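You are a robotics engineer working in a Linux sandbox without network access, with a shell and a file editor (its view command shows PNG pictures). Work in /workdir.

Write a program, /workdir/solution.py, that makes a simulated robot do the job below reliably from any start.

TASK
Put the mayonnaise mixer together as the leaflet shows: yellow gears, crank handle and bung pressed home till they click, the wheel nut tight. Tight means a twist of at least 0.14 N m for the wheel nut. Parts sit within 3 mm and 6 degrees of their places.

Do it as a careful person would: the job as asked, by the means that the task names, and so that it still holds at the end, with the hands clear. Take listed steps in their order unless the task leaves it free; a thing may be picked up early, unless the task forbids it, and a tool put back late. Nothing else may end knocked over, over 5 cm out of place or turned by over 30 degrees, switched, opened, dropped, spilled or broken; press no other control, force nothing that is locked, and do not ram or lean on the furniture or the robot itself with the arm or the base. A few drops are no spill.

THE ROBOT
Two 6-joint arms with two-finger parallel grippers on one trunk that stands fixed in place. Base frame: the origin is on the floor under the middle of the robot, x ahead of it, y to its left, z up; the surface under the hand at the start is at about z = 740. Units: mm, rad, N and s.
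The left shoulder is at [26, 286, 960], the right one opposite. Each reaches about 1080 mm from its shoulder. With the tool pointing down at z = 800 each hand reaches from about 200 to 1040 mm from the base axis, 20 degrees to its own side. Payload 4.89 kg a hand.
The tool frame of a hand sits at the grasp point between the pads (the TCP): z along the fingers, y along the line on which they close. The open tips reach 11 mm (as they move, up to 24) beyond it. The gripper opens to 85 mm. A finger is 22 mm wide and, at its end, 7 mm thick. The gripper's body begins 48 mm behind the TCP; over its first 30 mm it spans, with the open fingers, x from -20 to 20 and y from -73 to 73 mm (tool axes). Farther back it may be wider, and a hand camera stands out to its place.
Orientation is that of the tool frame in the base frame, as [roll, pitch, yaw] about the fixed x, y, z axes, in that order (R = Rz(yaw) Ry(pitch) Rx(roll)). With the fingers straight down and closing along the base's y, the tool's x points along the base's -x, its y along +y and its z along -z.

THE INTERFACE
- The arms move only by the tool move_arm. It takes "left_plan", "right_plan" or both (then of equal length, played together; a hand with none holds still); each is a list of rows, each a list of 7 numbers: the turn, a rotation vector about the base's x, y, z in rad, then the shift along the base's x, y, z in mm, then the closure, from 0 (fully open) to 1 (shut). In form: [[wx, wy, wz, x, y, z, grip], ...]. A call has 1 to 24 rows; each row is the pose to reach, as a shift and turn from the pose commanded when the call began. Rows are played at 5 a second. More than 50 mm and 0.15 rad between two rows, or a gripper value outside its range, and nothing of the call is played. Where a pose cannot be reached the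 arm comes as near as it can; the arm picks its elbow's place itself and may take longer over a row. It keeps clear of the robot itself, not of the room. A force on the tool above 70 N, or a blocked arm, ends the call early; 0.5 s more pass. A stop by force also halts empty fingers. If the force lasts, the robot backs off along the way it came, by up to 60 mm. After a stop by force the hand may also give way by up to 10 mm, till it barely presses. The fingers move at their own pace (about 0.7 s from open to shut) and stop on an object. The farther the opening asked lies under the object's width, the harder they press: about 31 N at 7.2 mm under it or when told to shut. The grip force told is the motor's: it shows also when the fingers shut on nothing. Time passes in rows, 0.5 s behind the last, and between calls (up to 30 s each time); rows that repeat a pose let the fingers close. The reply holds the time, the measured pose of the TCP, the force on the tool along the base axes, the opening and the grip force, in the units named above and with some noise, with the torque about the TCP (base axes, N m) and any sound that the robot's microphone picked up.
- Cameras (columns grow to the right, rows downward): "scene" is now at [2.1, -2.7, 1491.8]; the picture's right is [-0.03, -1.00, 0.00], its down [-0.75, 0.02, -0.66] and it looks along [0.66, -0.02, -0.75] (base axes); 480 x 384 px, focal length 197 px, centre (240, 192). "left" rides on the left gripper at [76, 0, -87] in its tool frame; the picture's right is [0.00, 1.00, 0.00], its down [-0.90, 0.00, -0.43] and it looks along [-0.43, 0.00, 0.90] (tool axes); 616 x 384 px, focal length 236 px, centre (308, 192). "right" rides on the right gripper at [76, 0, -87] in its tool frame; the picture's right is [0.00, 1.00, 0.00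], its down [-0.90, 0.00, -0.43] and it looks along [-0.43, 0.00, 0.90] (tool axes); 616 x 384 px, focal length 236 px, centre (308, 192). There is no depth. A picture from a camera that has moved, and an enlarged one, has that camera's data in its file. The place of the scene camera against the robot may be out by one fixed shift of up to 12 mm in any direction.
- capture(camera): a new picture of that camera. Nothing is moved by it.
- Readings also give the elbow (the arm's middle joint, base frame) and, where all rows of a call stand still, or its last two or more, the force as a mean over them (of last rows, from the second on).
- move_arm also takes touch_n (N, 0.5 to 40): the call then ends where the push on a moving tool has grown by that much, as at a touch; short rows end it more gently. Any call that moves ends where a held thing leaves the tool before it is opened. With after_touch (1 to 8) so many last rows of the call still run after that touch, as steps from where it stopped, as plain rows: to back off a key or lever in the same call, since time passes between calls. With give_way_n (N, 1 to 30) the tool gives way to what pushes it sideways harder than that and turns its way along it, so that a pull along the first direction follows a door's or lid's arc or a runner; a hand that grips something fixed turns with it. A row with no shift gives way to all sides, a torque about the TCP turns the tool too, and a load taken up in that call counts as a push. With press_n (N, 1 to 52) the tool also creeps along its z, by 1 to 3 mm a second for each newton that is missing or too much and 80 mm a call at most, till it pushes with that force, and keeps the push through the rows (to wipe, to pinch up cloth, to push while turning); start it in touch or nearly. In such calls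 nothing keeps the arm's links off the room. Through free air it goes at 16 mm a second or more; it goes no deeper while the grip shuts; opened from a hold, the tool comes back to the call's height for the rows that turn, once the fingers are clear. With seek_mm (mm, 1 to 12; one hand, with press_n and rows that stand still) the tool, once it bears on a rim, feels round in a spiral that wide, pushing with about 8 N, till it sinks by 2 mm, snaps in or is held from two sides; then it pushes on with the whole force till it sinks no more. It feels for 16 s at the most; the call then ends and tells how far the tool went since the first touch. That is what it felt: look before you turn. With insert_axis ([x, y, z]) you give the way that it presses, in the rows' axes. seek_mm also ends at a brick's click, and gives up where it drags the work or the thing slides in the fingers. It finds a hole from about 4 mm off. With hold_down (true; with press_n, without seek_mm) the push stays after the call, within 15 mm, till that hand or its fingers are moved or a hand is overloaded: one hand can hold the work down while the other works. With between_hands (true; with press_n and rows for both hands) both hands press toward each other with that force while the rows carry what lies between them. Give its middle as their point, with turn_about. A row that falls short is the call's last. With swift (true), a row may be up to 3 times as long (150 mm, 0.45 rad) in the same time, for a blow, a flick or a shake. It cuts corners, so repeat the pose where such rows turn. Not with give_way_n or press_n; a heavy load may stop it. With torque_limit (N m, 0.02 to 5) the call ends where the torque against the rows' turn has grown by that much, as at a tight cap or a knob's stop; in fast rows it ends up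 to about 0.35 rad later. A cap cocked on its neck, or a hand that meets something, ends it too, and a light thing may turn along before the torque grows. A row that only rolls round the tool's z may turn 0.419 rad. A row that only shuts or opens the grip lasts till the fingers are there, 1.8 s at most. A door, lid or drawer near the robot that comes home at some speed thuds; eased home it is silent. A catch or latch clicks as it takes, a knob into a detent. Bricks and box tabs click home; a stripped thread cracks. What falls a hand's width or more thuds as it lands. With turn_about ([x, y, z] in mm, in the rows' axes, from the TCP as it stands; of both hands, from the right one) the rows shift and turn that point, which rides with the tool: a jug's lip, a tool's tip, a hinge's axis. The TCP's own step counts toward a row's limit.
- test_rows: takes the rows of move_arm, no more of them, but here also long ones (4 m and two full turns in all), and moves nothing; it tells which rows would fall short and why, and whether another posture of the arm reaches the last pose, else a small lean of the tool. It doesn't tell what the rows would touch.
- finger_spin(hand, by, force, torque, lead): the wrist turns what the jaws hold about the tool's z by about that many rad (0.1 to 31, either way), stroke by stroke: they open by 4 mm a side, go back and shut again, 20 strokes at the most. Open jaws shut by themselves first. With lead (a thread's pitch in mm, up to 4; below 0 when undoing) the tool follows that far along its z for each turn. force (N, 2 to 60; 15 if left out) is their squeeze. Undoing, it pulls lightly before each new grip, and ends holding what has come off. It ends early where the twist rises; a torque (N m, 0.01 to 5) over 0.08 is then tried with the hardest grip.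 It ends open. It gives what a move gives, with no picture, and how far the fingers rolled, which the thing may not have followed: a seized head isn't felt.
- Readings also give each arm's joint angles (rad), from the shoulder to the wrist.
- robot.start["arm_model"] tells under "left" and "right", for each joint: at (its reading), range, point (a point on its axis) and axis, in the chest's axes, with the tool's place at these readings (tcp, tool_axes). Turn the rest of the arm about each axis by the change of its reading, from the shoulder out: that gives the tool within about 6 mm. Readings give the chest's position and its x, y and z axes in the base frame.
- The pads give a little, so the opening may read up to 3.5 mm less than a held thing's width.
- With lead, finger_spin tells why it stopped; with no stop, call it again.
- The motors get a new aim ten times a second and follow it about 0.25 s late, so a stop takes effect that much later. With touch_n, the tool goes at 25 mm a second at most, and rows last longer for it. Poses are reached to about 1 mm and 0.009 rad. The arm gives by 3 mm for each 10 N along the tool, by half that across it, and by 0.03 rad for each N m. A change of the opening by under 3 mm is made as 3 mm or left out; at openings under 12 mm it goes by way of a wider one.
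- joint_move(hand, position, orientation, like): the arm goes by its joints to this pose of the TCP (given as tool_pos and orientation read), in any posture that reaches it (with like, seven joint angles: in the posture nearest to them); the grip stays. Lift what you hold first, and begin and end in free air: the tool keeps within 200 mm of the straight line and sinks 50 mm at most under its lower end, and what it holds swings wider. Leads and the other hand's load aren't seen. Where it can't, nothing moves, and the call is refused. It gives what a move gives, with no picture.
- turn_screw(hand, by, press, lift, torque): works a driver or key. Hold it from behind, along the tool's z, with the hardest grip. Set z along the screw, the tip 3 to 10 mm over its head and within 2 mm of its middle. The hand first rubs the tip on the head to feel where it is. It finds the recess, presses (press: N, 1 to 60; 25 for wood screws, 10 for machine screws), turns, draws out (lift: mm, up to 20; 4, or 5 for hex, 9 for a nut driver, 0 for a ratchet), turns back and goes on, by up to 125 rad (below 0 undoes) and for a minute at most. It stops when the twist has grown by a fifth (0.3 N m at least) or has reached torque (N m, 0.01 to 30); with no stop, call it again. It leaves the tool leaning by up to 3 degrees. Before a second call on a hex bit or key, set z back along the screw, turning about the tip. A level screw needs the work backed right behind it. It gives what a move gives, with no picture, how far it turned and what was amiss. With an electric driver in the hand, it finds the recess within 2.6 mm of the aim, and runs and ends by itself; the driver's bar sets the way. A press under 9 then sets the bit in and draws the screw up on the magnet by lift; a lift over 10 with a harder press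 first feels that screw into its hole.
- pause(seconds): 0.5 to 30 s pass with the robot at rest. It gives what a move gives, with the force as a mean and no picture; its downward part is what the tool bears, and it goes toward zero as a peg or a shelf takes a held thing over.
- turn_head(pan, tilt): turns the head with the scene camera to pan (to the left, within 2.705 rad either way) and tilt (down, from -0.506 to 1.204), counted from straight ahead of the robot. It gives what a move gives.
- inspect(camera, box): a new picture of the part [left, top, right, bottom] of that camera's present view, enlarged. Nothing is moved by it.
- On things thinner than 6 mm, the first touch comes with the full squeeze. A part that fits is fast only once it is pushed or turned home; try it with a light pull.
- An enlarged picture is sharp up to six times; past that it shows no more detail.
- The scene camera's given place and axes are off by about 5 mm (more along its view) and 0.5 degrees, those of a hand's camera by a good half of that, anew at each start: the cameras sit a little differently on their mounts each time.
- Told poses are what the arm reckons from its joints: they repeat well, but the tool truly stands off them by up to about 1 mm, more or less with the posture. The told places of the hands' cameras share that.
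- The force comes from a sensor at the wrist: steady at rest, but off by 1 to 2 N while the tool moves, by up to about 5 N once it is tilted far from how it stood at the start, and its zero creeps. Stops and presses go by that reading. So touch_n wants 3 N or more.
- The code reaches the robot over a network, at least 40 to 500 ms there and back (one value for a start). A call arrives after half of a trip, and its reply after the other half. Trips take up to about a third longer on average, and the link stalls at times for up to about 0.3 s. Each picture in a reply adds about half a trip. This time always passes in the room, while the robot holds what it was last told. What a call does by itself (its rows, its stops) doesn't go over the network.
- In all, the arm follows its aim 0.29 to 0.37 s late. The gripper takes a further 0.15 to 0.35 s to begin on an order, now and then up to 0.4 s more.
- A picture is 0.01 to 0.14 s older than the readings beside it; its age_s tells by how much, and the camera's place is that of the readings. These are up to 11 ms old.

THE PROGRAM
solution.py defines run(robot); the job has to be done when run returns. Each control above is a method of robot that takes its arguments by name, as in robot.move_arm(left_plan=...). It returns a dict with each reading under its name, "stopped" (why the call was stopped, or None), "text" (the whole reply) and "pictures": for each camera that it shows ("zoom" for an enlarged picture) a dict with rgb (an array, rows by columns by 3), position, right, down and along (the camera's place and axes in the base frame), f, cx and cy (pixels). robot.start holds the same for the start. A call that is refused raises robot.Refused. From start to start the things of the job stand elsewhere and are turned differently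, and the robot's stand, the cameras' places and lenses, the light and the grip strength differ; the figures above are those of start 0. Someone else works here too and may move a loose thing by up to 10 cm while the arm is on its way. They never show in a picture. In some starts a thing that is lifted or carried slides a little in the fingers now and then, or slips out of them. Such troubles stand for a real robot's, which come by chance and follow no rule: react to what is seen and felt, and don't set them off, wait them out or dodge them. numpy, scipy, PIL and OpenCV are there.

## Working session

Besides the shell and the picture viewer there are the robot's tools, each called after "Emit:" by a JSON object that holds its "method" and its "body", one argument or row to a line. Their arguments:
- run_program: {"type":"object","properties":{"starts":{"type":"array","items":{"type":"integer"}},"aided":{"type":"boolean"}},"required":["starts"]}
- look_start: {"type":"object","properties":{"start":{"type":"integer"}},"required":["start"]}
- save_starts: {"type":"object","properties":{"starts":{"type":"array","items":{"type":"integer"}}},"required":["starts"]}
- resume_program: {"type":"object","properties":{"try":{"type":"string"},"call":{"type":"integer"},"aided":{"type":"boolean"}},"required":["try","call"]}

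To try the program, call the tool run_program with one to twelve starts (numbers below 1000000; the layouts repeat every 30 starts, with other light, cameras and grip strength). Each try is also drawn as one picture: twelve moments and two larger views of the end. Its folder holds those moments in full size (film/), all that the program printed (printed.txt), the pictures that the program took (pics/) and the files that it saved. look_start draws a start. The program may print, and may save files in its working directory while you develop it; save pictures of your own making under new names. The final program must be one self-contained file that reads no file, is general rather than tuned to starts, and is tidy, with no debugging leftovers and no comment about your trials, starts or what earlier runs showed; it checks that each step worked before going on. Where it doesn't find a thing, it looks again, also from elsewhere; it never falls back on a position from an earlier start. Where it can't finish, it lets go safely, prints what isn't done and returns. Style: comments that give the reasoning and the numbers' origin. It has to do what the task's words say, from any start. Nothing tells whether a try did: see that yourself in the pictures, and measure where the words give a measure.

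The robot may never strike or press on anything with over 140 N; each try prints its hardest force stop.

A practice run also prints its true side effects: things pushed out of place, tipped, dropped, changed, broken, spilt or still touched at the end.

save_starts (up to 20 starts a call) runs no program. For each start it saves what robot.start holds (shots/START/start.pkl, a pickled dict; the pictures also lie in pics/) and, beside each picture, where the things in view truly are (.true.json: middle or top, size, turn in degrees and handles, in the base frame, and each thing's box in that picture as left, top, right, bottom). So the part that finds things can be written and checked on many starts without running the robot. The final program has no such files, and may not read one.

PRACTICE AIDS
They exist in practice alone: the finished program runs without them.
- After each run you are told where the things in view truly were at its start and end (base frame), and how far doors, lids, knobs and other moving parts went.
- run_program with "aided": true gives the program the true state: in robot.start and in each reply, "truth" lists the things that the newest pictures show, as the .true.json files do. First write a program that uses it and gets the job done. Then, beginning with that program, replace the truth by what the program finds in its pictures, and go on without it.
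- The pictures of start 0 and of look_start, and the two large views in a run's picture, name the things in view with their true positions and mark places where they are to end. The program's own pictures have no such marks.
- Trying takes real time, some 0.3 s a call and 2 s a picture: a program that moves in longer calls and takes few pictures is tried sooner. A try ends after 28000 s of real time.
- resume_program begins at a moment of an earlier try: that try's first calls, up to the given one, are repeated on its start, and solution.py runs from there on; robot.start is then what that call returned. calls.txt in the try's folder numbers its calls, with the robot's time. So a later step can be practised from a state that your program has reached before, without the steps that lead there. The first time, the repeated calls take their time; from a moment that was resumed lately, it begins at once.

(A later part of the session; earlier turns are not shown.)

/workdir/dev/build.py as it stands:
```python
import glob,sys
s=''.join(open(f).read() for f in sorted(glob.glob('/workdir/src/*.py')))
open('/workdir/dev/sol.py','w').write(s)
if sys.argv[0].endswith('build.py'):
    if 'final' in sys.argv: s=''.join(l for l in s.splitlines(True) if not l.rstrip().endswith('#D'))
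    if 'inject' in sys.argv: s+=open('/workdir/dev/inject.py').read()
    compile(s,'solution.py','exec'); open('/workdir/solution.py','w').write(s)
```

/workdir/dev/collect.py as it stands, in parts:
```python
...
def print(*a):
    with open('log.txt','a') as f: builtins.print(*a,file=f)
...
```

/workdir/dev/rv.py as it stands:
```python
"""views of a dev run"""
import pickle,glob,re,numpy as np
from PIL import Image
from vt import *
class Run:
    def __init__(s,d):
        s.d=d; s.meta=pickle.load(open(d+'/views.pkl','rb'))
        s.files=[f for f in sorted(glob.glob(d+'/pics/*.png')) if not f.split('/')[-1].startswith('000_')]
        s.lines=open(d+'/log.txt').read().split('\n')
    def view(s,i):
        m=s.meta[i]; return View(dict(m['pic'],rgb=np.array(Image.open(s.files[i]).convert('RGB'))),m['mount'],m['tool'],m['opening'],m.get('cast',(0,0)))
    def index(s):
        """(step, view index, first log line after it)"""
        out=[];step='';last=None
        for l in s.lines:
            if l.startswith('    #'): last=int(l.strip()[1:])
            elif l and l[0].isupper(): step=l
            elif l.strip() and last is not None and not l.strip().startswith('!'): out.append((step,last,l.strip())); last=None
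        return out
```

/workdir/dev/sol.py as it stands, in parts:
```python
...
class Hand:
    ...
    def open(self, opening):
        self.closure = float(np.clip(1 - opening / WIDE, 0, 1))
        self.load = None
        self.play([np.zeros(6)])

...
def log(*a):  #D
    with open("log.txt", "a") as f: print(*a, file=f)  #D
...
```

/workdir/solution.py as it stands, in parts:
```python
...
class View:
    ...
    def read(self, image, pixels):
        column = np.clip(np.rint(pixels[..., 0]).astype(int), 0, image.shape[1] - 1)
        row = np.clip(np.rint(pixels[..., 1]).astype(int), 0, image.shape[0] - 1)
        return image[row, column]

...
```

```bash
cd /workdir && cat dev/cast.py; ls shots | tr '\n' ' '; ls shots/180 shots/180/pics; cat src/c_parts.py
```

```text
import sys; sys.path.insert(0,'/workdir/dev')
from rv import *
import os,json
out={}
def lr(rgb): 
    l=np.log(np.asarray(rgb)+4); return np.array([l[...,0]-l[...,1],l[...,2]-l[...,1]]).T
seen=set()
for d in sorted(glob.glob('runs/0[12]*')):
    st=d.split('start')[1]
    if not os.path.exists(d+'/views.pkl') or st in seen: continue
    r=Run(d)
    if not r.meta or 'things' not in r.meta[0]: continue
    idx=[i for i,m in enumerate(r.meta) if any(t[0]=='wheel nut' for t in m['things'])]
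    if not idx: continue
    seen.add(st); i0=idx[0]; things=r.meta[i0]['things']; rec={}
    KK={k.name:k for k in (JAR,BEATER,LID,GEAR,WHEEL,NUT,HANDLE,BUNG,DRIPPER,NEEDLE,GEAR_TRAY)}
    for i in range(i0-7,i0):
        v=r.view(i)
        if i==i0-7: rec['Rmed']=np.median(lr(v.smooth.reshape(-1,3)[::7]),axis=0); 
        for name,pose,seated in things:
            if seated or pose[1,3]>50: continue
            for c,pts in KK[name].paint.items():
                P=apply(pose,pts)
                if c!='busy' and v.shows(P).all(): rec.setdefault(name+'/'+c,np.median(lr(v.read(v.smooth,v.project(P))),axis=0))
    # left: lid, jar
    j=[i for i,m in enumerate(r.meta) if any(t[0]=='jar' for t in m['things'])][0]
    th=r.meta[j+1]['things']
    for name,i in (('lid',0),('jar',j-1),('beater',6)):
        pose=[t[1] for t in th if t[0]==name][0]; v=r.view(i)
        for c,pts in KK[name].paint.items():
            if c!='busy': rec['L'+name+'/'+c]=np.median(lr(v.read(v.smooth,v.project(apply(pose,pts)))),axis=0)
    rec['Lmed']=np.median(lr(r.view(0).smooth.reshape(-1,3)[::7]),axis=0)
    for side in ('left','right'):
        a=np.array(Image.open(d+f'/pics/000_{side}.png').convert('RGB')).astype(float); rec[side+'pic']=cv2.resize(a,(154,96),interpolation=cv2.INTER_AREA)
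    rec['Rview']=cv2.resize(r.view(i0-7).rgb,(154,96),interpolation=cv2.INTER_AREA); rec['Lview']=cv2.resize(r.view(0).rgb,(154,96),interpolation=cv2.INTER_AREA)
    out[st]=rec
pickle.dump(out,open('tmp/cast.pkl','wb'))
keys=sorted({k for r in out.values() for k in r if 'pic' not in k and 'view' not in k})
print(len(out))
for k in keys:
    a=np.array([r[k] for r in out.values() if k in r]); print('%-20s n%3d red %5.2f..%5.2f sd %.3f  blue %5.2f..%5.2f sd %.3f'%(k,len(a),a[:,0].min(),a[:,0].max(),a[:,0].std(),a[:,1].min(),a[:,1].max(),a[:,1].std()))
0 1 10 11 12 13 14 180 181 182 183 184 185 186 187 188 189 190 191 192 193 194 2 210 211 212 213 214 3 4 5 6 7 8 9 shots/180:
pics
start.pkl

shots/180/pics:
000_left.json
000_left.png
000_left.true.json
000_right.json
000_right.png
000_right.true.json
000_scene.json
000_scene.png
000_scene.true.json


# ------------------------------------------------------------------ the kit
# The sizes are measured in close-up pictures, to about 0.2 mm; the places are the leaflet's.

TABLE = 740.0
TRAY = TABLE + 4
SOCKETS = (-34.0, 8.0)  # along the jar; the lid has its shaft holes over them
POST, PIN = 59.0, 22.6  # the wheel's post on the lid, the handle's pin on the wheel
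BUNG_HOLE, DRIPPER_HOLE = (-55.0, -28.0), (-55.0, 28.0)
GEAR_PITCH, WHEEL_PITCH = 2 * np.pi / 14, 2 * np.pi / 20


@dataclass(eq=False)
class Kind:
    """One sort of part."""
    name: str
    solids: list
    paint: dict             # colour: points at the part that show it
    least: float            # its edges agree at least this well where it is there, and half as well where not
    sure: float             # a find from afar with this merit is no look-alike
    size: tuple             # its radius and height
    grip: tuple = ()        # where the fingertips go
    width: float = 0.0      # between the pads there
    skew: float = np.pi     # how far the pads may stand askew of the part's x axis
    period: float = 0.0     # the turn that brings it back onto itself; 0 if it is round
    likeness: float = 0.0   # the turn after which it looks nearly the same
    holder: tuple = ()      # what it stands in, in the tray
    floor: float = TRAY     # the height of its foot there
    entry: float = 0.0      # how far above its seat it first meets its mate
    snug: float = 0.0       # how far above its seat its click fit may begin to bind; 0 if it has none
    large: bool = False     # whether it shows well enough without enlarging
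    rest: np.ndarray = field(default_factory=pose_of)  # its pose on the floor, where that isn't upright


def spots(xs, ys, zs):
    return np.array(list(itertools.product(xs, ys, zs)), float)


def round_about(radius, z, count=12):
    return np.array([(radius * np.cos(a), radius * np.sin(a), z) for a in np.arange(count) * 2 * np.pi / count])


JAR = Kind(
    "jar",
    [Glass((-80, -55, 0), (80, 55, 7), corner=6), Glass((-72, -47.3, 0), (72, 47.3, 93), corner=10)]
    + [Lathe([(8.9, 16), (8.9, 36)], at=(x, 0), bore=[(4.5, 33), (6.6, 36)]) for x in SOCKETS],
    {"cool": spots((-55, -13, 30, 55), (-25, 25), [12]), "dark": spots(SOCKETS, (-5, 5), [30])},
    least=0.45, sure=0.85, size=(85, 93), period=2 * np.pi, likeness=np.pi, floor=TABLE, large=True)
BEATER = Kind(
    "beater",
    [Lathe([(2.5, 0), (3.9, 2), (3.9, 85.7), (2.9, 86.5), (2.9, 101), (1.9, 103)]),
     Wires([(4, 24.5), (16.8, 29.2), (16.8, 53.7), (4, 64)], 0.95)],
    {"busy": np.vstack([round_about(16.8, z, 4) for z in (30, 42, 53)] + [[(0, 0, 101)]]), "bare": round_about(40, 20)},
    least=0.3, sure=0.53, size=(19, 103), grip=(0, 0, 68), width=8, period=np.pi / 2, likeness=np.pi / 2,
    holder=[Lathe([(8.5, 0), (8.5, 17.5)])], entry=20)
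LID = Kind(
    "lid",
    [Block((-76, -51, 8), (76, 51, 14),
           holes=[(x, 0, 4.5) for x in SOCKETS] + [(*BUNG_HOLE, 6.1), (*DRIPPER_HOLE, 5.2)]),
     Block((-22, -49.3, 14), (18, -40.3, 34), corner=2),
     Lathe([(9, 14), (9, 16), (4.8, 16), (4.8, 35.3), (3, 37.5), (3, 45.7), (2.2, 47)], at=(POST, 0))],
    {"pale": spots((-68, -15, 30, 68), (-42, -15, 15, 42), [14])},
    least=0.55, sure=0.85, size=(80, 47), grip=(-2, -44.8, 16.5), width=8, skew=0, period=2 * np.pi, likeness=np.pi,
    entry=25, large=True)
GEAR = Kind(
    "yellow gear",
    [Lathe([(17.3, 0), (17.3, 7.8), (10, 7.8), (10, 20.4), (9, 22)], socket=3.3),
     Teeth(14, [(17.4, 1.9), (21, 1.7), (23, 0.7)], 7.8)],
    {"yellow": spots((-10, 0, 10), (-10, 0, 10), [8])},
    least=0.4, sure=0.65, size=(23, 22), grip=(0, 0, 10), width=20, period=GEAR_PITCH, likeness=GEAR_PITCH,
    entry=16, snug=3)
WHEEL = Kind(
    "crank wheel",
    [Lathe([(26.3, 0), (26.3, 7.8), (10.9, 7.8), (10.9, 20)], bore=[(5.4, 0), (5.4, 20)], socket=5.4),
     Teeth(20, [(26.4, 1.85), (30, 1.65), (32, 0.7)], 7.8),
     Lathe([(4.3, 8), (4.3, 11.4), (2.75, 11.4), (2.75, 21), (2, 22)], at=(PIN, 0))],
    {"red": spots((-15, 0, 15), (-15, 15), [8])},
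    least=0.4, sure=0.6, size=(32, 22), grip=(0, 0, 10), width=22, skew=0.4, period=2 * np.pi, likeness=WHEEL_PITCH,
    entry=31)
NUT = Kind(
    "wheel nut",
    [Lathe([(11.6, 0), (11.6, 13.6), (10.7, 15)], socket=3.4)],
    {"busy": round_about(11.3, 13), "bare": np.vstack([round_about(23, 7), round_about(4, 15, 4)])},
    least=0.31, sure=0.52, size=(12, 15), grip=(0, 0, 6), width=23, entry=2.5)
HANDLE = Kind(
    "crank handle",
    [Lathe([(7.9, 0), (7.8, 12.3), (8.75, 27.8), (6, 33)])],
    {"dark": spots((-3, 3), (-3, 3), (6, 18, 30))},
    least=0.55, sure=0.88, size=(9, 33), grip=(0, 0, 16), width=17.5, entry=10, snug=3)
BUNG = Kind(
    "bung",
    [Lathe([(3.5, 0), (5.9, 2.2), (5.9, 10.2), (9, 10.2), (9, 26.5), (8, 28)])],
    {"blue": spots((-4, 4), (-4, 4), (20, 27))},
    least=0.5, sure=0.75, size=(11, 28), grip=(0, 0, 15), width=18,
    holder=[Lathe([(11, 0), (11, 10)])], entry=10, snug=11)
DRIPPER = Kind(
    "dripper",
    [Lathe([(3, 0), (4.8, 1.4), (4.8, 12), (9, 12), (9, 28), (22, 44.4), (22, 62)],
           bore=[(3, 28), (19, 44), (19, 62)])],
    {"green": spots((-12, 0, 12), (-12, 0, 12), [56])},
    least=0.55, sure=0.75, size=(22, 62), grip=(0, 0, 45), width=44, holder=[Lathe([(10, 0), (10, 12)])], entry=12)
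NEEDLE = Kind(
    "needle",
    [Lathe([(1, 0), (2.1, 1.8), (2.1, 19.8), (5.1, 19.8), (5.1, 22.8), (2.1, 22.8), (2.1, 61.3), (7, 61.3),
            (7, 74.4), (6, 76)])],
    {"dark": spots((-2, 2), (-2, 2), [3]), "grey": spots((-3, 3), (-3, 3), [72])},
    least=0.45, sure=0.81, size=(7, 76), grip=(0, 0, 60), width=14,
    holder=[Lathe([(7.1, -2), (7.1, 19.6)])], floor=TRAY + 2, entry=20)
GEAR_TRAY = Kind(  # it counts only for its rim, which the fingers keep clear of
    "tray",
    [Glass((-118, -163, 0), (118, 163, 26), corner=20)],
    {"grey": spots((-105, 105), (-50, 0, 50), [4])},
    least=0.4, sure=0.6, size=(0, 26), period=np.pi, likeness=np.pi, floor=TABLE, large=True)


@dataclass
class Fall:
    """What counts for a sort of part once it has fallen."""
    tilts: tuple  # the degrees from upright at which it comes to rest
    reach: float  # how far from its foot one hand may hold it, clear of the other's usual grip
    width: float  # between the pads there


FALLS = {"beater": Fall((90,), 22, 8), "yellow gear": Fall((0, 135, 180), 9, 45), "crank wheel": Fall((0, 180), 9, 63),
         "wheel nut": Fall((0, 90, 180), 5, 23), "crank handle": Fall((0, 88, 180), 13, 16),
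         "bung": Fall((90, 180), 9.5, 12), "dripper": Fall((69, 180), 27, 18), "needle": Fall((88,), 50, 4)}


def lying(kind, tilt):
    """The kind as it lies on the floor, tilted by so many degrees."""
    (radius, height), paint = kind.size, kind.paint
    rest = pose_of(axes=turn([0, np.radians(tilt), 0])) @ pose_of([0, 0, -height / 2], np.pi / 4)
    outline = edges_from(np.array([0, 900, 0]), [(kind.solids, rest)], 0.5)[0]
    middle_height = -outline[:, 2].min()
    if tilt % 180:
        kind = replace(kind, size=(max(radius, height / 2), height), period=2 * np.pi, likeness=2 * np.pi)
    if len(paint) > 1:  # bright metal has no colour of its own, but it shows as edges on a calm floor
        paint = {"busy": apply(inverse(rest), outline[::len(outline) // 16]),
                 "calm": apply(inverse(rest), round_about(kind.size[0] + 14, 0))}
    # It may lean on something, and then agrees less well with this pose.
    return replace(kind, paint=paint, least=0.75 * kind.least, floor=TRAY, rest=shifted(rest, middle_height * UP))


def fingertip(opening):
    """How far the tips reach beyond the TCP: they swing on an arc, from 24 mm when shut to 11 when open."""
    return 24 - 76 + np.sqrt(76 ** 2 - (opening / 2) ** 2)


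def gripper(opening):
    """The gripper in the tool frame: on either side a finger, its link and half of the body."""
    tip, half = fingertip(opening), opening / 2 - 0.7  # the pads sink into what they hold
    solids = []
    for x, near, far, top, end in ((11.3, 0, 8.2, tip - 38, tip), (9, 7, 16.7, tip - 38, tip - 3),
                                   (20, 0, 75, -120, tip - 36)):
        solids += [Block((-x, half + near, top), (x, half + far, end)),
                   Block((-x, -half - far, top), (x, -half - near, end))]
    return solids


WRIST = Block((-45, -45, -200), (105, 45, -62))  # room for the wrist and the camera, in the tool frame
```

```bash
cd /workdir && cat > dev/camx.py <<'E'
import glob,numpy as np,cv2,os
from PIL import Image
rows=[]
for d in sorted(glob.glob('shots/*'),key=lambda s:int(s.split('/')[1])):
    st=int(d.split('/')[1]); out=[st]
    for side in ('left','right'):
        a=np.array(Image.open(f'{d}/pics/000_{side}.png').convert('RGB')).astype(np.float32)
        l=np.log(a+4); t=np.median((l[...,::2]-l[...,1:2]).reshape(-1,2),axis=0)
        g=a.mean(axis=2); hp=g-cv2.GaussianBlur(g,(0,0),1.0)
        out+= [np.median(g),t[0],t[1],1.48*np.median(np.abs(hp))/np.median(g)*100, np.percentile(np.abs(cv2.Laplacian(cv2.GaussianBlur(g,(0,0),.5),cv2.CV_32F)),99.5)/np.median(g)*100]
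    rows.append(out)
print('st   L: bright red blue grain sharp | R')
for r in rows: print('%4d  %5.0f %5.2f %5.2f %4.2f %5.1f | %5.0f %5.2f %5.2f %4.2f %5.1f'%tuple(r))
E
python dev/camx.py
```

```text
st   L: bright red blue grain sharp | R
   0     68  0.11 -0.18 1.15  50.1 |    83  0.10 -0.14 1.59  49.3
   1     72  0.18 -0.33 1.09  53.5 |    92  0.20 -0.31 1.66  53.3
   2     77  0.03 -0.11 1.11 132.9 |    82  0.09 -0.08 1.85  81.2
   3     85  0.18 -0.17 0.81  47.4 |    96  0.09 -0.11 2.08  36.7
   4     64  0.11 -0.27 1.14 127.8 |    96  0.12 -0.22 0.98  93.3
   5     50  0.10 -0.16 1.43  81.2 |    80  0.18 -0.22 1.82  61.0
   6     60  0.09 -0.16 2.36 152.9 |    65  0.11 -0.15 1.22 101.6
   7     69  0.04 -0.15 2.76  84.8 |    81  0.20 -0.37 1.65  50.7
   8     82  0.03 -0.09 1.08  47.6 |    96  0.11 -0.18 0.76  40.8
   9     88  0.07 -0.21 1.37 114.3 |    93  0.01 -0.09 0.81  91.1
  10     88  0.01 -0.11 0.99  60.7 |    90  0.15 -0.21 0.96  85.5
  11     70  0.12 -0.21 1.15 105.5 |    82  0.03 -0.07 0.80  43.1
  12     88  0.16 -0.23 1.50 125.7 |    90  0.09 -0.15 0.70  30.5
  13     69  0.11 -0.20 0.94  94.0 |    98  0.14 -0.23 0.72  27.7
  14     79  0.17 -0.36 1.50 104.0 |   107  0.17 -0.35 1.45  88.5
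 180     61  0.06 -0.13 2.60  40.7 |    70  0.07 -0.08 1.15  49.7
 181     83  0.18 -0.34 1.09  79.7 |    83  0.25 -0.35 1.48  41.5
 182     70  0.26 -0.38 2.43  44.0 |    81  0.14 -0.18 1.89  50.7
 183     76  0.14 -0.18 0.92  80.7 |    77  0.01 -0.06 1.64  55.3
 184     99  0.18 -0.23 1.90 127.6 |   103  0.19 -0.24 0.94  31.7
 185     80  0.17 -0.26 0.92  47.1 |    91  0.22 -0.28 0.86  60.8
 186    136  0.06 -0.12 1.37  69.1 |    92  0.09 -0.11 0.77  21.2
 187     72  0.30 -0.32 1.12 132.2 |    97  0.10 -0.17 1.14  43.0
 188     84  0.08 -0.11 2.24  50.5 |    86  0.08 -0.11 1.27  66.5
 189     78  0.22 -0.38 1.73 151.5 |    76  0.24 -0.38 1.83 109.7
 190     73  0.08 -0.13 1.30  63.0 |   108  0.07 -0.10 1.27  22.8
 191     78  0.17 -0.32 2.15  38.6 |    99  0.18 -0.33 2.09  70.0
 192     62  0.19 -0.34 3.11 122.0 |   102  0.12 -0.24 0.95  58.9
 193     73  0.19 -0.37 1.32  95.5 |    87  0.20 -0.38 0.80  29.8
 194     79  0.04 -0.14 0.92  84.7 |   110  0.06 -0.14 1.41  63.9
 210     90  0.21 -0.27 2.26 118.4 |    95  0.09 -0.14 0.94  49.8
 211     55  0.23 -0.28 1.87 134.5 |    88  0.05 -0.09 0.74  34.9
 212     78  0.21 -0.28 2.39  95.9 |   100  0.12 -0.13 0.74  95.3
 213     72  0.07 -0.10 0.98 131.0 |    87  0.15 -0.16 1.01  43.5
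 214     94  0.18 -0.25 1.28  60.8 |    89  0.14 -0.20 0.89  25.8
```

```bash
cd /workdir && python dev/build.py && grep -c inject solution.py; python -c "import ast;ast.parse(open('solution.py').read())"
```

```text
0
```

Emit:
{"method": "run_program", "body": {
  "starts": [162,156,180,181,182,186,187,189,190,191,192,211]
}}

```text
start 162: the program ran to its end; ended at 824 s after 386 calls; force stops 0; side effects: none; picture: runs/028_start162/film.png
truly, at the start (base frame, mm): mixer jar middle [694.0, 20.0, 786.0], turned -172.0 degrees; mixer beater middle [562.0, 349.0, 795.0], turned -92.0 degrees; mixer beater middle [558.0, 249.0, 795.0], turned -92.0 degrees; mixer lid middle [719.0, 282.0, 768.0], turned -92.0 degrees; crank wheel middle [689.0, -231.0, 755.0], turned -92.0 degrees; oil dripper middle [799.0, -224.0, 775.0], turned -92.0 degrees; dripper needle middle [797.0, -294.0, 784.0], turned -92.0 degrees; small gear middle [584.0, -227.0, 755.0], turned -92.0 degrees; small gear middle [580.0, -327.0, 755.0], turned -92.0 degrees; wheel nut middle [686.0, -311.0, 751.0], turned -92.0 degrees; crank handle middle [684.0, -371.0, 760.0], turned -92.0 degrees; lid bung middle [794.0, -364.0, 758.0], turned -92.0 degrees; whisk tray middle [659.0, 285.0, 751.0], turned -92.0 degrees; gear tray middle [692.0, -291.0, 753.0], turned -92.0 degrees
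truly, at the end (base frame, mm): mixer jar middle [695.0, 20.0, 786.0], turned -172.0 degrees; mixer beater middle [687.0, 19.0, 807.0], turned -82.0 degrees; mixer beater middle [729.0, 24.0, 807.0], turned -82.0 degrees; mixer lid middle [695.0, 20.0, 850.0], turned -172.0 degrees; crank wheel middle [637.0, 12.0, 853.0], turned -174.0 degrees; oil dripper middle [753.0, 1.0, 859.0], turned -119.0 degrees; dripper needle middle [753.0, 1.0, 874.0], turned -94.0 degrees; small gear middle [729.0, 24.0, 854.0], turned -95.0 degrees; small gear middle [687.0, 19.0, 854.0], turned -82.0 degrees; wheel nut middle [637.0, 12.0, 871.0], turned -100.0 degrees; crank handle middle [614.0, 10.0, 870.0], turned -129.0 degrees; lid bung middle [746.0, 56.0, 844.0], turned -59.0 degrees; whisk tray middle [659.0, 285.0, 751.0], turned -92.0 degrees; gear tray middle [692.0, -291.0, 753.0], turned -92.0 degrees

start 156: the program ran to its end; ended at 759 s after 364 calls; force stops 0; side effects: none; picture: runs/028_start156/film.png
truly, at the start (base frame, mm): mixer jar middle [689.0, 69.0, 786.0], turned 56.0 degrees; mixer beater middle [556.0, 405.0, 795.0], turned -92.0 degrees; mixer beater middle [552.0, 305.0, 795.0], turned -92.0 degrees; mixer lid middle [714.0, 339.0, 768.0], turned -92.0 degrees; crank wheel middle [649.0, -223.0, 755.0], turned -90.0 degrees; oil dripper middle [759.0, -213.0, 775.0], turned -90.0 degrees; dripper needle middle [760.0, -283.0, 784.0], turned -90.0 degrees; small gear middle [544.0, -224.0, 755.0], turned -90.0 degrees; small gear middle [545.0, -324.0, 755.0], turned -90.0 degrees; wheel nut middle [650.0, -303.0, 751.0], turned -90.0 degrees; crank handle middle [650.0, -363.0, 760.0], turned -90.0 degrees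; lid bung middle [760.0, -353.0, 758.0], turned -90.0 degrees; gear tray middle [655.0, -283.0, 753.0], turned -90.0 degrees; whisk tray middle [654.0, 341.0, 751.0], turned -92.0 degrees
truly, at the end (base frame, mm): mixer jar middle [689.0, 69.0, 786.0], turned 56.0 degrees; mixer beater middle [670.0, 40.0, 807.0], turned -124.0 degrees; mixer beater middle [693.0, 75.0, 807.0], turned -34.0 degrees; mixer lid middle [689.0, 69.0, 850.0], turned 56.0 degrees; crank wheel middle [721.0, 118.0, 853.0], turned 55.0 degrees; oil dripper middle [634.0, 39.0, 859.0], turned -63.0 degrees; dripper needle middle [634.0, 40.0, 874.0], turned -89.0 degrees; small gear middle [693.0, 75.0, 854.0], turned -35.0 degrees; small gear middle [670.0, 40.0, 854.0], turned -98.0 degrees; wheel nut middle [721.0, 118.0, 871.0], turned -83.0 degrees; crank handle middle [734.0, 137.0, 870.0], turned 5.0 degrees; lid bung middle [681.0, 7.0, 844.0], turned -128.0 degrees; whisk tray middle [654.0, 341.0, 751.0], turned -92.0 degrees; gear tray middle [655.0, -283.0, 753.0], turned -90.0 degrees

start 180: the program ran to its end; ended at 782 s after 387 calls; force stops 0; side effects: none; picture: runs/028_start180/film.png
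truly, at the start (base frame, mm): mixer jar middle [685.0, -4.0, 786.0], turned 97.0 degrees; mixer beater middle [554.0, 364.0, 795.0], turned -85.0 degrees; mixer beater middle [563.0, 265.0, 795.0], turned -85.0 degrees; mixer lid middle [718.0, 319.0, 768.0], turned -85.0 degrees; crank wheel middle [636.0, -280.0, 755.0], turned -82.0 degrees; oil dripper middle [743.0, -255.0, 775.0], turned -82.0 degrees; dripper needle middle [753.0, -324.0, 784.0], turned -82.0 degrees; small gear middle [532.0, -295.0, 755.0], turned -82.0 degrees; small gear middle [546.0, -394.0, 755.0], turned -82.0 degrees; wheel nut middle [647.0, -359.0, 751.0], turned -82.0 degrees; crank handle middle [655.0, -419.0, 760.0], turned -82.0 degrees; lid bung middle [763.0, -393.0, 758.0], turned -82.0 degrees; gear tray middle [649.0, -339.0, 753.0], turned -82.0 degrees; whisk tray middle [659.0, 313.0, 751.0], turned -85.0 degrees; mixer leaflet middle [937.0, -47.0, 873.0], turned -90.0 degrees
truly, at the end (base frame, mm): mixer jar middle [686.0, -4.0, 786.0], turned 97.0 degrees; mixer beater middle [690.0, -38.0, 807.0], turned -82.0 degrees; mixer beater middle [685.0, 4.0, 807.0], turned -83.0 degrees; mixer lid middle [686.0, -3.0, 850.0], turned 98.0 degrees; crank wheel middle [678.0, 55.0, 853.0], turned 97.0 degrees; oil dripper middle [665.0, -62.0, 859.0], turned -59.0 degrees; dripper needle middle [665.0, -62.0, 874.0], turned -79.0 degrees; small gear middle [690.0, -38.0, 854.0], turned -82.0 degrees; small gear middle [685.0, 4.0, 854.0], turned -147.0 degrees; wheel nut middle [678.0, 55.0, 871.0], turned -77.0 degrees; crank handle middle [675.0, 78.0, 870.0], turned -179.0 degrees; lid bung middle [721.0, -54.0, 844.0], turned -79.0 degrees; gear tray middle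 [649.0, -339.0, 753.0], turned -82.0 degrees; whisk tray middle [659.0, 313.0, 751.0], turned -85.0 degrees

start 181: the program ran to its end; ended at 867 s after 363 calls; force stops 0; side effects: none; picture: runs/028_start181/film.png
truly, at the start (base frame, mm): mixer jar middle [722.0, -90.0, 786.0], turned 30.0 degrees; mixer beater middle [658.0, 387.0, 795.0], turned -99.0 degrees; mixer beater middle [642.0, 288.0, 795.0], turned -99.0 degrees; mixer lid middle [806.0, 303.0, 768.0], turned -99.0 degrees; crank wheel middle [690.0, -283.0, 755.0], turned -86.0 degrees; oil dripper middle [799.0, -265.0, 775.0], turned -86.0 degrees; dripper needle middle [804.0, -335.0, 784.0], turned -86.0 degrees; small gear middle [585.0, -290.0, 755.0], turned -86.0 degrees; small gear middle [592.0, -390.0, 755.0], turned -86.0 degrees; wheel nut middle [695.0, -362.0, 751.0], turned -86.0 degrees; crank handle middle [700.0, -422.0, 760.0], turned -86.0 degrees; lid bung middle [809.0, -405.0, 758.0], turned -86.0 degrees; gear tray middle [699.0, -342.0, 753.0], turned -86.0 degrees; whisk tray middle [747.0, 312.0, 751.0], turned -99.0 degrees
truly, at the end (base frame, mm): mixer jar middle [722.0, -90.0, 786.0], turned 30.0 degrees; mixer beater middle [693.0, -107.0, 807.0], turned -59.0 degrees; mixer beater middle [729.0, -86.0, 807.0], turned -59.0 degrees; mixer lid middle [722.0, -91.0, 850.0], turned 30.0 degrees; crank wheel middle [773.0, -61.0, 853.0], turned 29.0 degrees; oil dripper middle [660.0, -95.0, 859.0], turned -67.0 degrees; dripper needle middle [661.0, -95.0, 874.0], turned -86.0 degrees; small gear middle [693.0, -107.0, 854.0], turned -98.0 degrees; small gear middle [729.0, -86.0, 854.0], turned -61.0 degrees; wheel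 nut middle [773.0, -61.0, 871.0], turned -86.0 degrees; crank handle middle [793.0, -50.0, 870.0], turned -16.0 degrees; lid bung middle [689.0, -142.0, 844.0], turned 25.0 degrees; gear tray middle [699.0, -342.0, 753.0], turned -86.0 degrees; whisk tray middle [747.0, 312.0, 751.0], turned -99.0 degrees

start 182: the program ran to its end; ended at 839 s after 414 calls; force stops 0; side effects: none; picture: runs/028_start182/film.png
truly, at the start (base frame, mm): mixer jar middle [721.0, -14.0, 786.0], turned -26.0 degrees; mixer beater middle [554.0, 378.0, 795.0], turned -91.0 degrees; mixer beater middle [552.0, 278.0, 795.0], turned -91.0 degrees; mixer lid middle [713.0, 314.0, 768.0], turned -91.0 degrees; crank wheel middle [636.0, -223.0, 755.0], turned -90.0 degrees; oil dripper middle [746.0, -213.0, 775.0], turned -90.0 degrees; dripper needle middle [746.0, -283.0, 784.0], turned -90.0 degrees; small gear middle [531.0, -224.0, 755.0], turned -90.0 degrees; small gear middle [531.0, -324.0, 755.0], turned -90.0 degrees; wheel nut middle [636.0, -303.0, 751.0], turned -90.0 degrees; crank handle middle [637.0, -363.0, 760.0], turned -90.0 degrees; lid bung middle [747.0, -353.0, 758.0], turned -90.0 degrees; gear tray middle [641.0, -283.0, 753.0], turned -90.0 degrees; whisk tray middle [653.0, 316.0, 751.0], turned -91.0 degrees
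truly, at the end (base frame, mm): mixer jar middle [721.0, -14.0, 786.0], turned -26.0 degrees; mixer beater middle [691.0, 1.0, 807.0], turned -116.0 degrees; mixer beater middle [728.0, -18.0, 807.0], turned -115.0 degrees; mixer lid middle [721.0, -14.0, 850.0], turned -26.0 degrees; crank wheel middle [774.0, -40.0, 853.0], turned -27.0 degrees; oil dripper middle [684.0, 36.0, 859.0], turned -66.0 degrees; dripper needle middle [684.0, 36.0, 874.0], turned -70.0 degrees; small gear middle [728.0, -18.0, 854.0], turned -115.0 degrees; small gear middle [691.0, 1.0, 854.0], turned -103.0 degrees; wheel nut middle [774.0, -40.0, 871.0], turned -83.0 degrees; crank handle middle [794.0, -50.0, 870.0], turned -77.0 degrees; lid bung middle [660.0, -15.0, 844.0], turned -28.0 degrees; whisk tray middle [653.0, 316.0, 751.0], turned -91.0 degrees; gear tray middle [641.0, -283.0, 753.0], turned -90.0 degrees

start 186: the program ran to its end; ended at 975 s after 427 calls; force stops 0; side effects: none; picture: runs/028_start186/film.png
truly, at the start (base frame, mm): mixer jar middle [689.0, 69.0, 786.0], turned 56.0 degrees; mixer beater middle [555.0, 405.0, 795.0], turned -92.0 degrees; mixer beater middle [552.0, 305.0, 795.0], turned -92.0 degrees; mixer lid middle [713.0, 340.0, 768.0], turned -92.0 degrees; crank wheel middle [649.0, -223.0, 755.0], turned -90.0 degrees; oil dripper middle [759.0, -212.0, 775.0], turned -90.0 degrees; dripper needle middle [760.0, -282.0, 784.0], turned -90.0 degrees; small gear middle [544.0, -224.0, 755.0], turned -90.0 degrees; small gear middle [545.0, -324.0, 755.0], turned -90.0 degrees; wheel nut middle [650.0, -303.0, 751.0], turned -90.0 degrees; crank handle middle [650.0, -363.0, 760.0], turned -90.0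 degrees; lid bung middle [760.0, -352.0, 758.0], turned -90.0 degrees; whisk tray middle [653.0, 342.0, 751.0], turned -92.0 degrees; gear tray middle [655.0, -283.0, 753.0], turned -90.0 degrees; mixer leaflet middle [941.0, 58.0, 873.0], turned -91.0 degrees
truly, at the end (base frame, mm): mixer jar middle [689.0, 69.0, 786.0], turned 56.0 degrees; mixer beater middle [670.0, 41.0, 807.0], turned -124.0 degrees; mixer beater middle [693.0, 75.0, 807.0], turned -32.0 degrees; mixer lid middle [688.0, 69.0, 850.0], turned 56.0 degrees; crank wheel middle [721.0, 118.0, 853.0], turned 55.0 degrees; oil dripper middle [634.0, 39.0, 859.0], turned -69.0 degrees; dripper needle middle [634.0, 39.0, 874.0], turned -88.0 degrees; small gear middle [693.0, 75.0, 854.0], turned -35.0 degrees; small gear middle [670.0, 41.0, 854.0], turned -98.0 degrees; wheel nut middle [721.0, 118.0, 871.0], turned -6.0 degrees; crank handle middle [735.0, 136.0, 870.0], turned 5.0 degrees; lid bung middle [681.0, 7.0, 844.0], turned -128.0 degrees; whisk tray middle [653.0, 342.0, 751.0], turned -92.0 degrees; gear tray middle [655.0, -283.0, 753.0], turned -90.0 degrees

start 187: the program ran to its end; ended at 786 s after 362 calls; force stops 0; side effects: none; picture: runs/028_start187/film.png
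truly, at the start (base frame, mm): mixer jar middle [567.0, 58.0, 786.0], turned 155.0 degrees; mixer beater middle [485.0, 381.0, 795.0], turned -80.0 degrees; mixer beater middle [502.0, 283.0, 795.0], turned -80.0 degrees; mixer lid middle [653.0, 349.0, 768.0], turned -80.0 degrees; crank wheel middle [603.0, -222.0, 755.0], turned -92.0 degrees; oil dripper middle [713.0, -216.0, 775.0], turned -92.0 degrees; dripper needle middle [711.0, -286.0, 784.0], turned -92.0 degrees; small gear middle [498.0, -218.0, 755.0], turned -92.0 degrees; small gear middle [494.0, -318.0, 755.0], turned -92.0 degrees; wheel nut middle [600.0, -302.0, 751.0], turned -92.0 degrees; crank handle middle [598.0, -362.0, 760.0], turned -92.0 degrees; lid bung middle [708.0, -356.0, 758.0], turned -92.0 degrees; gear tray middle [606.0, -282.0, 753.0], turned -92.0 degrees; whisk tray middle [594.0, 339.0, 751.0], turned -80.0 degrees
truly, at the end (base frame, mm): mixer jar middle [567.0, 59.0, 786.0], turned 155.0 degrees; mixer beater middle [598.0, 44.0, 807.0], turned -114.0 degrees; mixer beater middle [560.0, 62.0, 807.0], turned -114.0 degrees; mixer lid middle [567.0, 58.0, 850.0], turned 155.0 degrees; crank wheel middle [514.0, 83.0, 853.0], turned 155.0 degrees; oil dripper middle [605.0, 10.0, 859.0], turned -117.0 degrees; dripper needle middle [604.0, 10.0, 874.0], turned -92.0 degrees; small gear middle [560.0, 62.0, 854.0], turned -115.0 degrees; small gear middle [598.0, 44.0, 854.0], turned -102.0 degrees; wheel nut middle [513.0, 83.0, 871.0], turned -83.0 degrees; crank handle middle [493.0, 93.0, 870.0], turned -156.0 degrees; lid bung middle [628.0, 61.0, 844.0], turned -92.0 degrees; whisk tray middle [594.0, 339.0, 751.0], turned -80.0 degrees; gear tray middle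 [606.0, -282.0, 753.0], turned -92.0 degrees

start 189: the program ran to its end; ended at 815 s after 393 calls; force stops 0; side effects: none; picture: runs/028_start189/film.png
truly, at the start (base frame, mm): mixer jar middle [585.0, 46.0, 786.0], turned 72.0 degrees; mixer beater middle [559.0, 477.0, 795.0], turned -85.0 degrees; mixer beater middle [567.0, 377.0, 795.0], turned -85.0 degrees; mixer lid middle [723.0, 430.0, 768.0], turned -85.0 degrees; crank wheel middle [623.0, -232.0, 755.0], turned -93.0 degrees; oil dripper middle [733.0, -228.0, 775.0], turned -93.0 degrees; dripper needle middle [729.0, -298.0, 784.0], turned -93.0 degrees; small gear middle [518.0, -226.0, 755.0], turned -93.0 degrees; small gear middle [512.0, -325.0, 755.0], turned -93.0 degrees; wheel nut middle [618.0, -312.0, 751.0], turned -93.0 degrees; crank handle middle [614.0, -372.0, 760.0], turned -93.0 degrees; lid bung middle [725.0, -368.0, 758.0], turned -93.0 degrees; gear tray middle [624.0, -292.0, 753.0], turned -93.0 degrees; whisk tray middle [664.0, 425.0, 751.0], turned -85.0 degrees; mixer leaflet middle [877.0, 64.0, 873.0], turned -89.0 degrees
truly, at the end (base frame, mm): mixer jar middle [585.0, 46.0, 786.0], turned 72.0 degrees; mixer beater middle [575.0, 14.0, 807.0], turned -109.0 degrees; mixer beater middle [587.0, 54.0, 807.0], turned -20.0 degrees; mixer lid middle [585.0, 47.0, 850.0], turned 72.0 degrees; crank wheel middle [603.0, 103.0, 853.0], turned 72.0 degrees; oil dripper middle [542.0, 3.0, 859.0], turned -111.0 degrees; dripper needle middle [542.0, 2.0, 874.0], turned -107.0 degrees; small gear middle [587.0, 54.0, 854.0], turned -18.0 degrees; small gear middle [575.0, 14.0, 854.0], turned -83.0 degrees; wheel nut middle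 [603.0, 103.0, 871.0], turned -97.0 degrees; crank handle middle [610.0, 124.0, 870.0], turned -60.0 degrees; lid bung middle [595.0, -14.0, 844.0], turned -177.0 degrees; whisk tray middle [664.0, 425.0, 751.0], turned -85.0 degrees; gear tray middle [624.0, -292.0, 753.0], turned -93.0 degrees

start 190: the program ran to its end; ended at 907 s after 396 calls; force stops 0; side effects: none; picture: runs/028_start190/film.png
truly, at the start (base frame, mm): mixer jar middle [615.0, -2.0, 786.0], turned -118.0 degrees; mixer beater middle [488.0, 434.0, 795.0], turned -84.0 degrees; mixer beater middle [498.0, 334.0, 795.0], turned -84.0 degrees; mixer lid middle [653.0, 390.0, 768.0], turned -84.0 degrees; crank wheel middle [605.0, -184.0, 755.0], turned -90.0 degrees; oil dripper middle [715.0, -173.0, 775.0], turned -89.0 degrees; dripper needle middle [716.0, -243.0, 784.0], turned -90.0 degrees; small gear middle [500.0, -185.0, 755.0], turned -90.0 degrees; small gear middle [501.0, -285.0, 755.0], turned -90.0 degrees; wheel nut middle [606.0, -264.0, 751.0], turned -90.0 degrees; crank handle middle [607.0, -324.0, 760.0], turned -90.0 degrees; lid bung middle [717.0, -313.0, 758.0], turned -90.0 degrees; gear tray middle [611.0, -244.0, 753.0], turned -90.0 degrees; whisk tray middle [593.0, 384.0, 751.0], turned -84.0 degrees
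truly, at the end (base frame, mm): mixer jar middle [616.0, -2.0, 786.0], turned -118.0 degrees; mixer beater middle [632.0, 28.0, 807.0], turned -119.0 degrees; mixer beater middle [612.0, -9.0, 807.0], turned -29.0 degrees; mixer lid middle [616.0, -2.0, 850.0], turned -118.0 degrees; crank wheel middle [588.0, -54.0, 853.0], turned -118.0 degrees; oil dripper middle [667.0, 33.0, 859.0], turned -112.0 degrees; dripper needle middle [666.0, 33.0, 874.0], turned -75.0 degrees; small gear middle [612.0, -9.0, 854.0], turned -27.0 degrees; small gear middle [632.0, 28.0, 854.0], turned -92.0 degrees; wheel nut middle [588.0, -54.0, 871.0], turned -88.0 degrees; crank handle middle [577.0, -74.0, 870.0], turned -27.0 degrees; lid bung middle [617.0, 60.0, 844.0], turned 177.0 degrees; whisk tray middle [593.0, 384.0, 751.0], turned -84.0 degrees; gear tray middle [611.0, -244.0, 753.0], turned -90.0 degrees

start 191: the program ran to its end; ended at 743 s after 362 calls; force stops 0; side effects: none; picture: runs/028_start191/film.png
truly, at the start (base frame, mm): mixer jar middle [695.0, 38.0, 786.0], turned -157.0 degrees; mixer beater middle [594.0, 399.0, 795.0], turned -94.0 degrees; mixer beater middle [588.0, 299.0, 795.0], turned -94.0 degrees; mixer lid middle [750.0, 329.0, 768.0], turned -94.0 degrees; crank wheel middle [721.0, -329.0, 755.0], turned -92.0 degrees; oil dripper middle [831.0, -323.0, 775.0], turned -92.0 degrees; dripper needle middle [829.0, -393.0, 784.0], turned -92.0 degrees; small gear middle [616.0, -326.0, 755.0], turned -92.0 degrees; small gear middle [613.0, -426.0, 755.0], turned -92.0 degrees; wheel nut middle [718.0, -409.0, 751.0], turned -92.0 degrees; crank handle middle [716.0, -469.0, 760.0], turned -92.0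 degrees; lid bung middle [827.0, -463.0, 758.0], turned -92.0 degrees; gear tray middle [724.0, -389.0, 753.0], turned -92.0 degrees; whisk tray middle [690.0, 333.0, 751.0], turned -94.0 degrees
truly, at the end (base frame, mm): mixer jar middle [695.0, 38.0, 786.0], turned -157.0 degrees; mixer beater middle [688.0, 35.0, 807.0], turned -68.0 degrees; mixer beater middle [726.0, 51.0, 807.0], turned -68.0 degrees; mixer lid middle [695.0, 38.0, 850.0], turned -157.0 degrees; crank wheel middle [640.0, 15.0, 853.0], turned -156.0 degrees; oil dripper middle [756.0, 35.0, 859.0], turned -119.0 degrees; dripper needle middle [756.0, 34.0, 874.0], turned -94.0 degrees; small gear middle [688.0, 35.0, 854.0], turned -66.0 degrees; small gear middle [726.0, 51.0, 854.0], turned -80.0 degrees; wheel nut middle [640.0, 15.0, 871.0], turned -94.0 degrees; crank handle middle [619.0, 6.0, 870.0], turned -119.0 degrees; lid bung middle [734.0, 86.0, 844.0], turned 137.0 degrees; whisk tray middle [690.0, 333.0, 751.0], turned -94.0 degrees; gear tray middle [724.0, -389.0, 753.0], turned -92.0 degrees

start 192: the program ran to its end; ended at 770 s after 372 calls; force stops 0; side effects: none; picture: runs/028_start192/film.png
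truly, at the start (base frame, mm): mixer jar middle [694.0, 20.0, 786.0], turned -172.0 degrees; mixer beater middle [562.0, 349.0, 795.0], turned -92.0 degrees; mixer beater middle [558.0, 249.0, 795.0], turned -92.0 degrees; mixer lid middle [719.0, 282.0, 768.0], turned -92.0 degrees; crank wheel middle [689.0, -231.0, 755.0], turned -92.0 degrees; oil dripper middle [799.0, -224.0, 775.0], turned -92.0 degrees; dripper needle middle [797.0, -294.0, 784.0], turned -92.0 degrees; small gear middle [584.0, -227.0, 755.0], turned -92.0 degrees; small gear middle [580.0, -327.0, 755.0], turned -92.0 degrees; wheel nut middle [686.0, -311.0, 751.0], turned -92.0 degrees; crank handle middle [684.0, -371.0, 760.0], turned -92.0 degrees; lid bung middle [794.0, -364.0, 758.0], turned -92.0 degrees; whisk tray middle [659.0, 285.0, 751.0], turned -92.0 degrees; gear tray middle [692.0, -291.0, 753.0], turned -92.0 degrees; mixer leaflet middle [937.0, 53.0, 873.0], turned -90.0 degrees
truly, at the end (base frame, mm): mixer jar middle [695.0, 20.0, 786.0], turned -172.0 degrees; mixer beater middle [687.0, 19.0, 807.0], turned -83.0 degrees; mixer beater middle [728.0, 24.0, 807.0], turned -82.0 degrees; mixer lid middle [695.0, 20.0, 850.0], turned -172.0 degrees; crank wheel middle [637.0, 12.0, 853.0], turned -170.0 degrees; oil dripper middle [753.0, 0.0, 859.0], turned -113.0 degrees; dripper needle middle [752.0, 0.0, 874.0], turned -94.0 degrees; small gear middle [687.0, 19.0, 854.0], turned -82.0 degrees; small gear middle [728.0, 24.0, 854.0], turned -95.0 degrees; wheel nut middle [636.0, 12.0, 871.0], turned -102.0 degrees; crank handle middle [614.0, 8.0, 870.0], turned -123.0 degrees; lid bung middle [746.0, 55.0, 844.0], turned -59.0 degrees; whisk tray middle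 [659.0, 285.0, 751.0], turned -92.0 degrees; gear tray middle [692.0, -291.0, 753.0], turned -92.0 degrees

start 211: the program ran to its end; ended at 855 s after 394 calls; force stops 0; side effects: none; picture: runs/028_start211/film.png
truly, at the start (base frame, mm): mixer jar middle [722.0, -90.0, 786.0], turned 30.0 degrees; mixer beater middle [658.0, 387.0, 795.0], turned -99.0 degrees; mixer beater middle [642.0, 288.0, 795.0], turned -99.0 degrees; mixer lid middle [806.0, 303.0, 768.0], turned -99.0 degrees; crank wheel middle [690.0, -283.0, 755.0], turned -86.0 degrees; oil dripper middle [799.0, -265.0, 775.0], turned -86.0 degrees; dripper needle middle [804.0, -335.0, 784.0], turned -86.0 degrees; small gear middle [585.0, -290.0, 755.0], turned -86.0 degrees; small gear middle [592.0, -390.0, 755.0], turned -86.0 degrees; wheel nut middle [695.0, -363.0, 751.0], turned -86.0 degrees; crank handle middle [699.0, -423.0, 760.0], turned -86.0 degrees; lid bung middle [809.0, -405.0, 758.0], turned -86.0 degrees; gear tray middle [699.0, -342.0, 753.0], turned -86.0 degrees; whisk tray middle [747.0, 312.0, 751.0], turned -99.0 degrees
truly, at the end (base frame, mm): mixer jar middle [722.0, -90.0, 786.0], turned 30.0 degrees; mixer beater middle [693.0, -107.0, 807.0], turned -59.0 degrees; mixer beater middle [729.0, -86.0, 807.0], turned -60.0 degrees; mixer lid middle [723.0, -90.0, 850.0], turned 30.0 degrees; crank wheel middle [773.0, -61.0, 853.0], turned 31.0 degrees; oil dripper middle [661.0, -94.0, 859.0], turned -73.0 degrees; dripper needle middle [662.0, -94.0, 874.0], turned -79.0 degrees; small gear middle [693.0, -107.0, 854.0], turned -98.0 degrees; small gear middle [729.0, -86.0, 854.0], turned -61.0 degrees; wheel nut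 middle [774.0, -61.0, 871.0], turned -81.0 degrees; crank handle middle [793.0, -49.0, 870.0], turned 2.0 degrees; lid bung middle [689.0, -142.0, 844.0], turned -156.0 degrees; gear tray middle [699.0, -343.0, 753.0], turned -86.0 degrees; whisk tray middle [747.0, 312.0, 751.0], turned -99.0 degrees
```

```bash
cd /workdir; for d in runs/028_*; do echo "== $d: $(cat $d/printed.txt | head -3)"; grep -E "^  spin|JAM|NOTTIGHT|SLIPPED|MISS|BUMPED|WIDTH|NOCLICK|NOTINPLACE" $d/log.txt | cut -c1-150; grep "cast" $d/log.txt | awk '{print $2,$3,$4,$5,$6}' | tr '\n' ';'; echo; done
```

```text
== runs/028_start156: 
  spin [722.8 117.6 897.4] -0.42 13.003 35.3 [-0.14, 0.28, -0.01]
  spin [723.4 116.9 894. ] -0.85 13.003 35.3 [-0.09, 0.38, -0.01]
  spin [722.5 118.3 893.6] 0.92 11.397 34.9 [-0.24, 0.32, 0.0]
left [0.01 0.01]  ;left [0. 0.04]  ;left [0.02 0.03]  ;right [0.02 0.01]  ;
== runs/028_start162: 
  spin [636.5  12.2 898.9] -0.47 13.003 34.7 [0.06, 0.0, 0.03]
  spin [636.7  12.5 894.8] -0.91 13.003 34.7 [0.08, 0.02, 0.02]
  spin [637.3  12.7 893.2] 1.15 11.345 34.7 [0.12, -0.01, 0.02]
left [-0.08 0.08]  ;left [-0.08 0.08]  ;left [-0.04 0.04]  ;right [ 0.17 -0.11] ;right [ 0.18 -0.12] ;
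== runs/028_start180: 
  spin [678.2  55.2 897.3] -0.4 13.003 34.9 [-0.02, -0.04, 0.0]
  spin [677.   55.4 895.5] -0.83 13.003 34.9 [-0.08, -0.1, 0.02]
  spin [677.2  54.4 894. ] 1.02 11.659 34.9 [-0.09, 0.0, 0.0]
left [-0.06 0.04]  ;left [-0.06 0.05]  ;left [-0.02 0.02]  ;right [0.01 0.03]  ;right [0.03 0.01]  ;
== runs/028_start181: 
  spin [773.9 -61.  896.5] -0.43 13.003 35.3 [-0.07, 0.11, 0.03]
  spin [774.  -60.2 892.3] -0.86 13.003 35.3 [-0.01, 0.05, 0.03]
  spin [773.6 -61.1 890.3] 0.85 11.624 35.3 [-0.01, 0.1, 0.03]
left [-0.05 0. ] ;left [-0.05 0.01]  ;left [-0.06 0.02]  ;right [ 0.02 -0.04] ;
== runs/028_start182: 
  SLIPPED [ 635.48 -223.34  768.31]
  spin [774.4 -39.5 896.8] -0.45 13.003 35.1 [-0.01, -0.05, 0.05]
  spin [774.7 -40.  893. ] -0.87 13.003 35.1 [0.03, 0.01, 0.04]
  spin [774.7 -38.8 891.1] 0.9 11.589 35.1 [-0.05, -0.04, 0.07]
left [ 0.07 -0.09] ;left [ 0.04 -0.05] ;left [ 0.07 -0.08] ;right [ 0.06 -0.06] ;right [ 0.03 -0.03] ;
== runs/028_start186: 
  SLIPPED [ 648.65 -302.05  906.9 ]
  spin [722.1 117.1 898. ] -0.43 13.003 35.1 [0.08, 0.0, 0.01]
  spin [722.2 116.8 894. ] -0.86 13.003 35.1 [0.0, -0.02, 0.0]
  spin [721.6 117.2 891.4] -1.94 10.612 35.1 [0.03, -0.03, 0.01]
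left [-0. 0.02]  ;left [-0.02 0.03]  ;left [0.01 0. ] ;right [ 0.03 -0.01] ;right [ 0.03 -0.01] ;
== runs/028_start187: 
  spin [513.3  82.7 895.7] -0.43 13.003 35.3 [-0.01, 0.04, -0.01]
  spin [513.5  82.7 894.8] -0.87 13.003 35.3 [-0.02, 0.04, -0.01]
  spin [513.1  83.  891.5] 0.91 11.345 34.7 [-0.05, 0.07, 0.0]
left [ 0.08 -0.03] ;left [ 0.06 -0. ];left [ 0.09 -0.02] ;right [ 0.03 -0.06] ;
== runs/028_start189: 
  spin [601.9 103.4 897.2] -0.39 13.003 35.3 [0.06, -0.13, 0.0]
  spin [602.1 103.2 893.9] -0.82 13.003 35.3 [-0.15, -0.12, 0.01]
  spin [602.6 103.1 891.5] 1.17 11.362 35.3 [0.06, -0.1, 0.02]
left [ 0.02 -0.08] ;left [ 0.03 -0.09] ;left [ 0.03 -0.09] ;right [ 0.07 -0.12] ;
== runs/028_start190: 
  MISS
  spin [587.6 -54.2 898.1] -0.4 13.003 35.2 [-0.01, -0.01, 0.0]
  spin [587.2 -54.  892.3] -0.82 13.003 35.2 [0.01, 0.05, 0.01]
  spin [587.3 -54.1 891.4] 0.85 11.606 35.2 [-0.05, -0.02, 0.0]
left [-0.08 0.1 ] ;left [-0.1 0.11]  ;left [-0.07 0.09]  ;right [-0.03 0.05]  ;
== runs/028_start191: 
  spin [641.   13.9 898. ] -0.47 13.003 35.2 [0.06, -0.05, 0.02]
  spin [641.2  14.5 894.4] -0.91 13.003 35.2 [0.05, -0.02, 0.01]
  spin [641.4  14.4 891.7] 1.18 11.362 35.2 [0.08, 0.06, 0.02]
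left [-0.03 -0.03]  ;left [-0.03 -0.02]  ;left [ 0. -0.07] ;right [ 0. -0.08] ;
== runs/028_start192: 
  spin [636.3  11.3 895.8] -0.48 13.003 35.1 [-0.04, 0.12, -0.03]
  spin [635.5  11.9 892. ] -0.91 13.003 35.1 [-0.14, 0.13, -0.03]
  spin [635.9  11.5 890.6] 1.1 11.38 35.1 [-0.15, 0.15, -0.03]
left [-0. -0.03]  ;left [ 0.01 -0.05] ;left [ 0.02 -0.08] ;right [ 0.01 -0.06] ;
== runs/028_start211: 
  spin [773.8 -61.8 897.4] -0.44 13.003 35.2 [0.03, -0.05, 0.0]
  spin [774.  -61.1 893.9] -0.88 13.003 35.2 [0.08, -0.13, 0.0]
  spin [773.9 -62.1 893.5] 0.95 11.659 35.2 [-0.11, -0.19, -0.01]
  MISS
  MISS
  MISS
left [-0.03 0.08]  ;left [0.01 0.06]  ;left [0. 0.05]  ;right [-0.05 0.06]  ;
```

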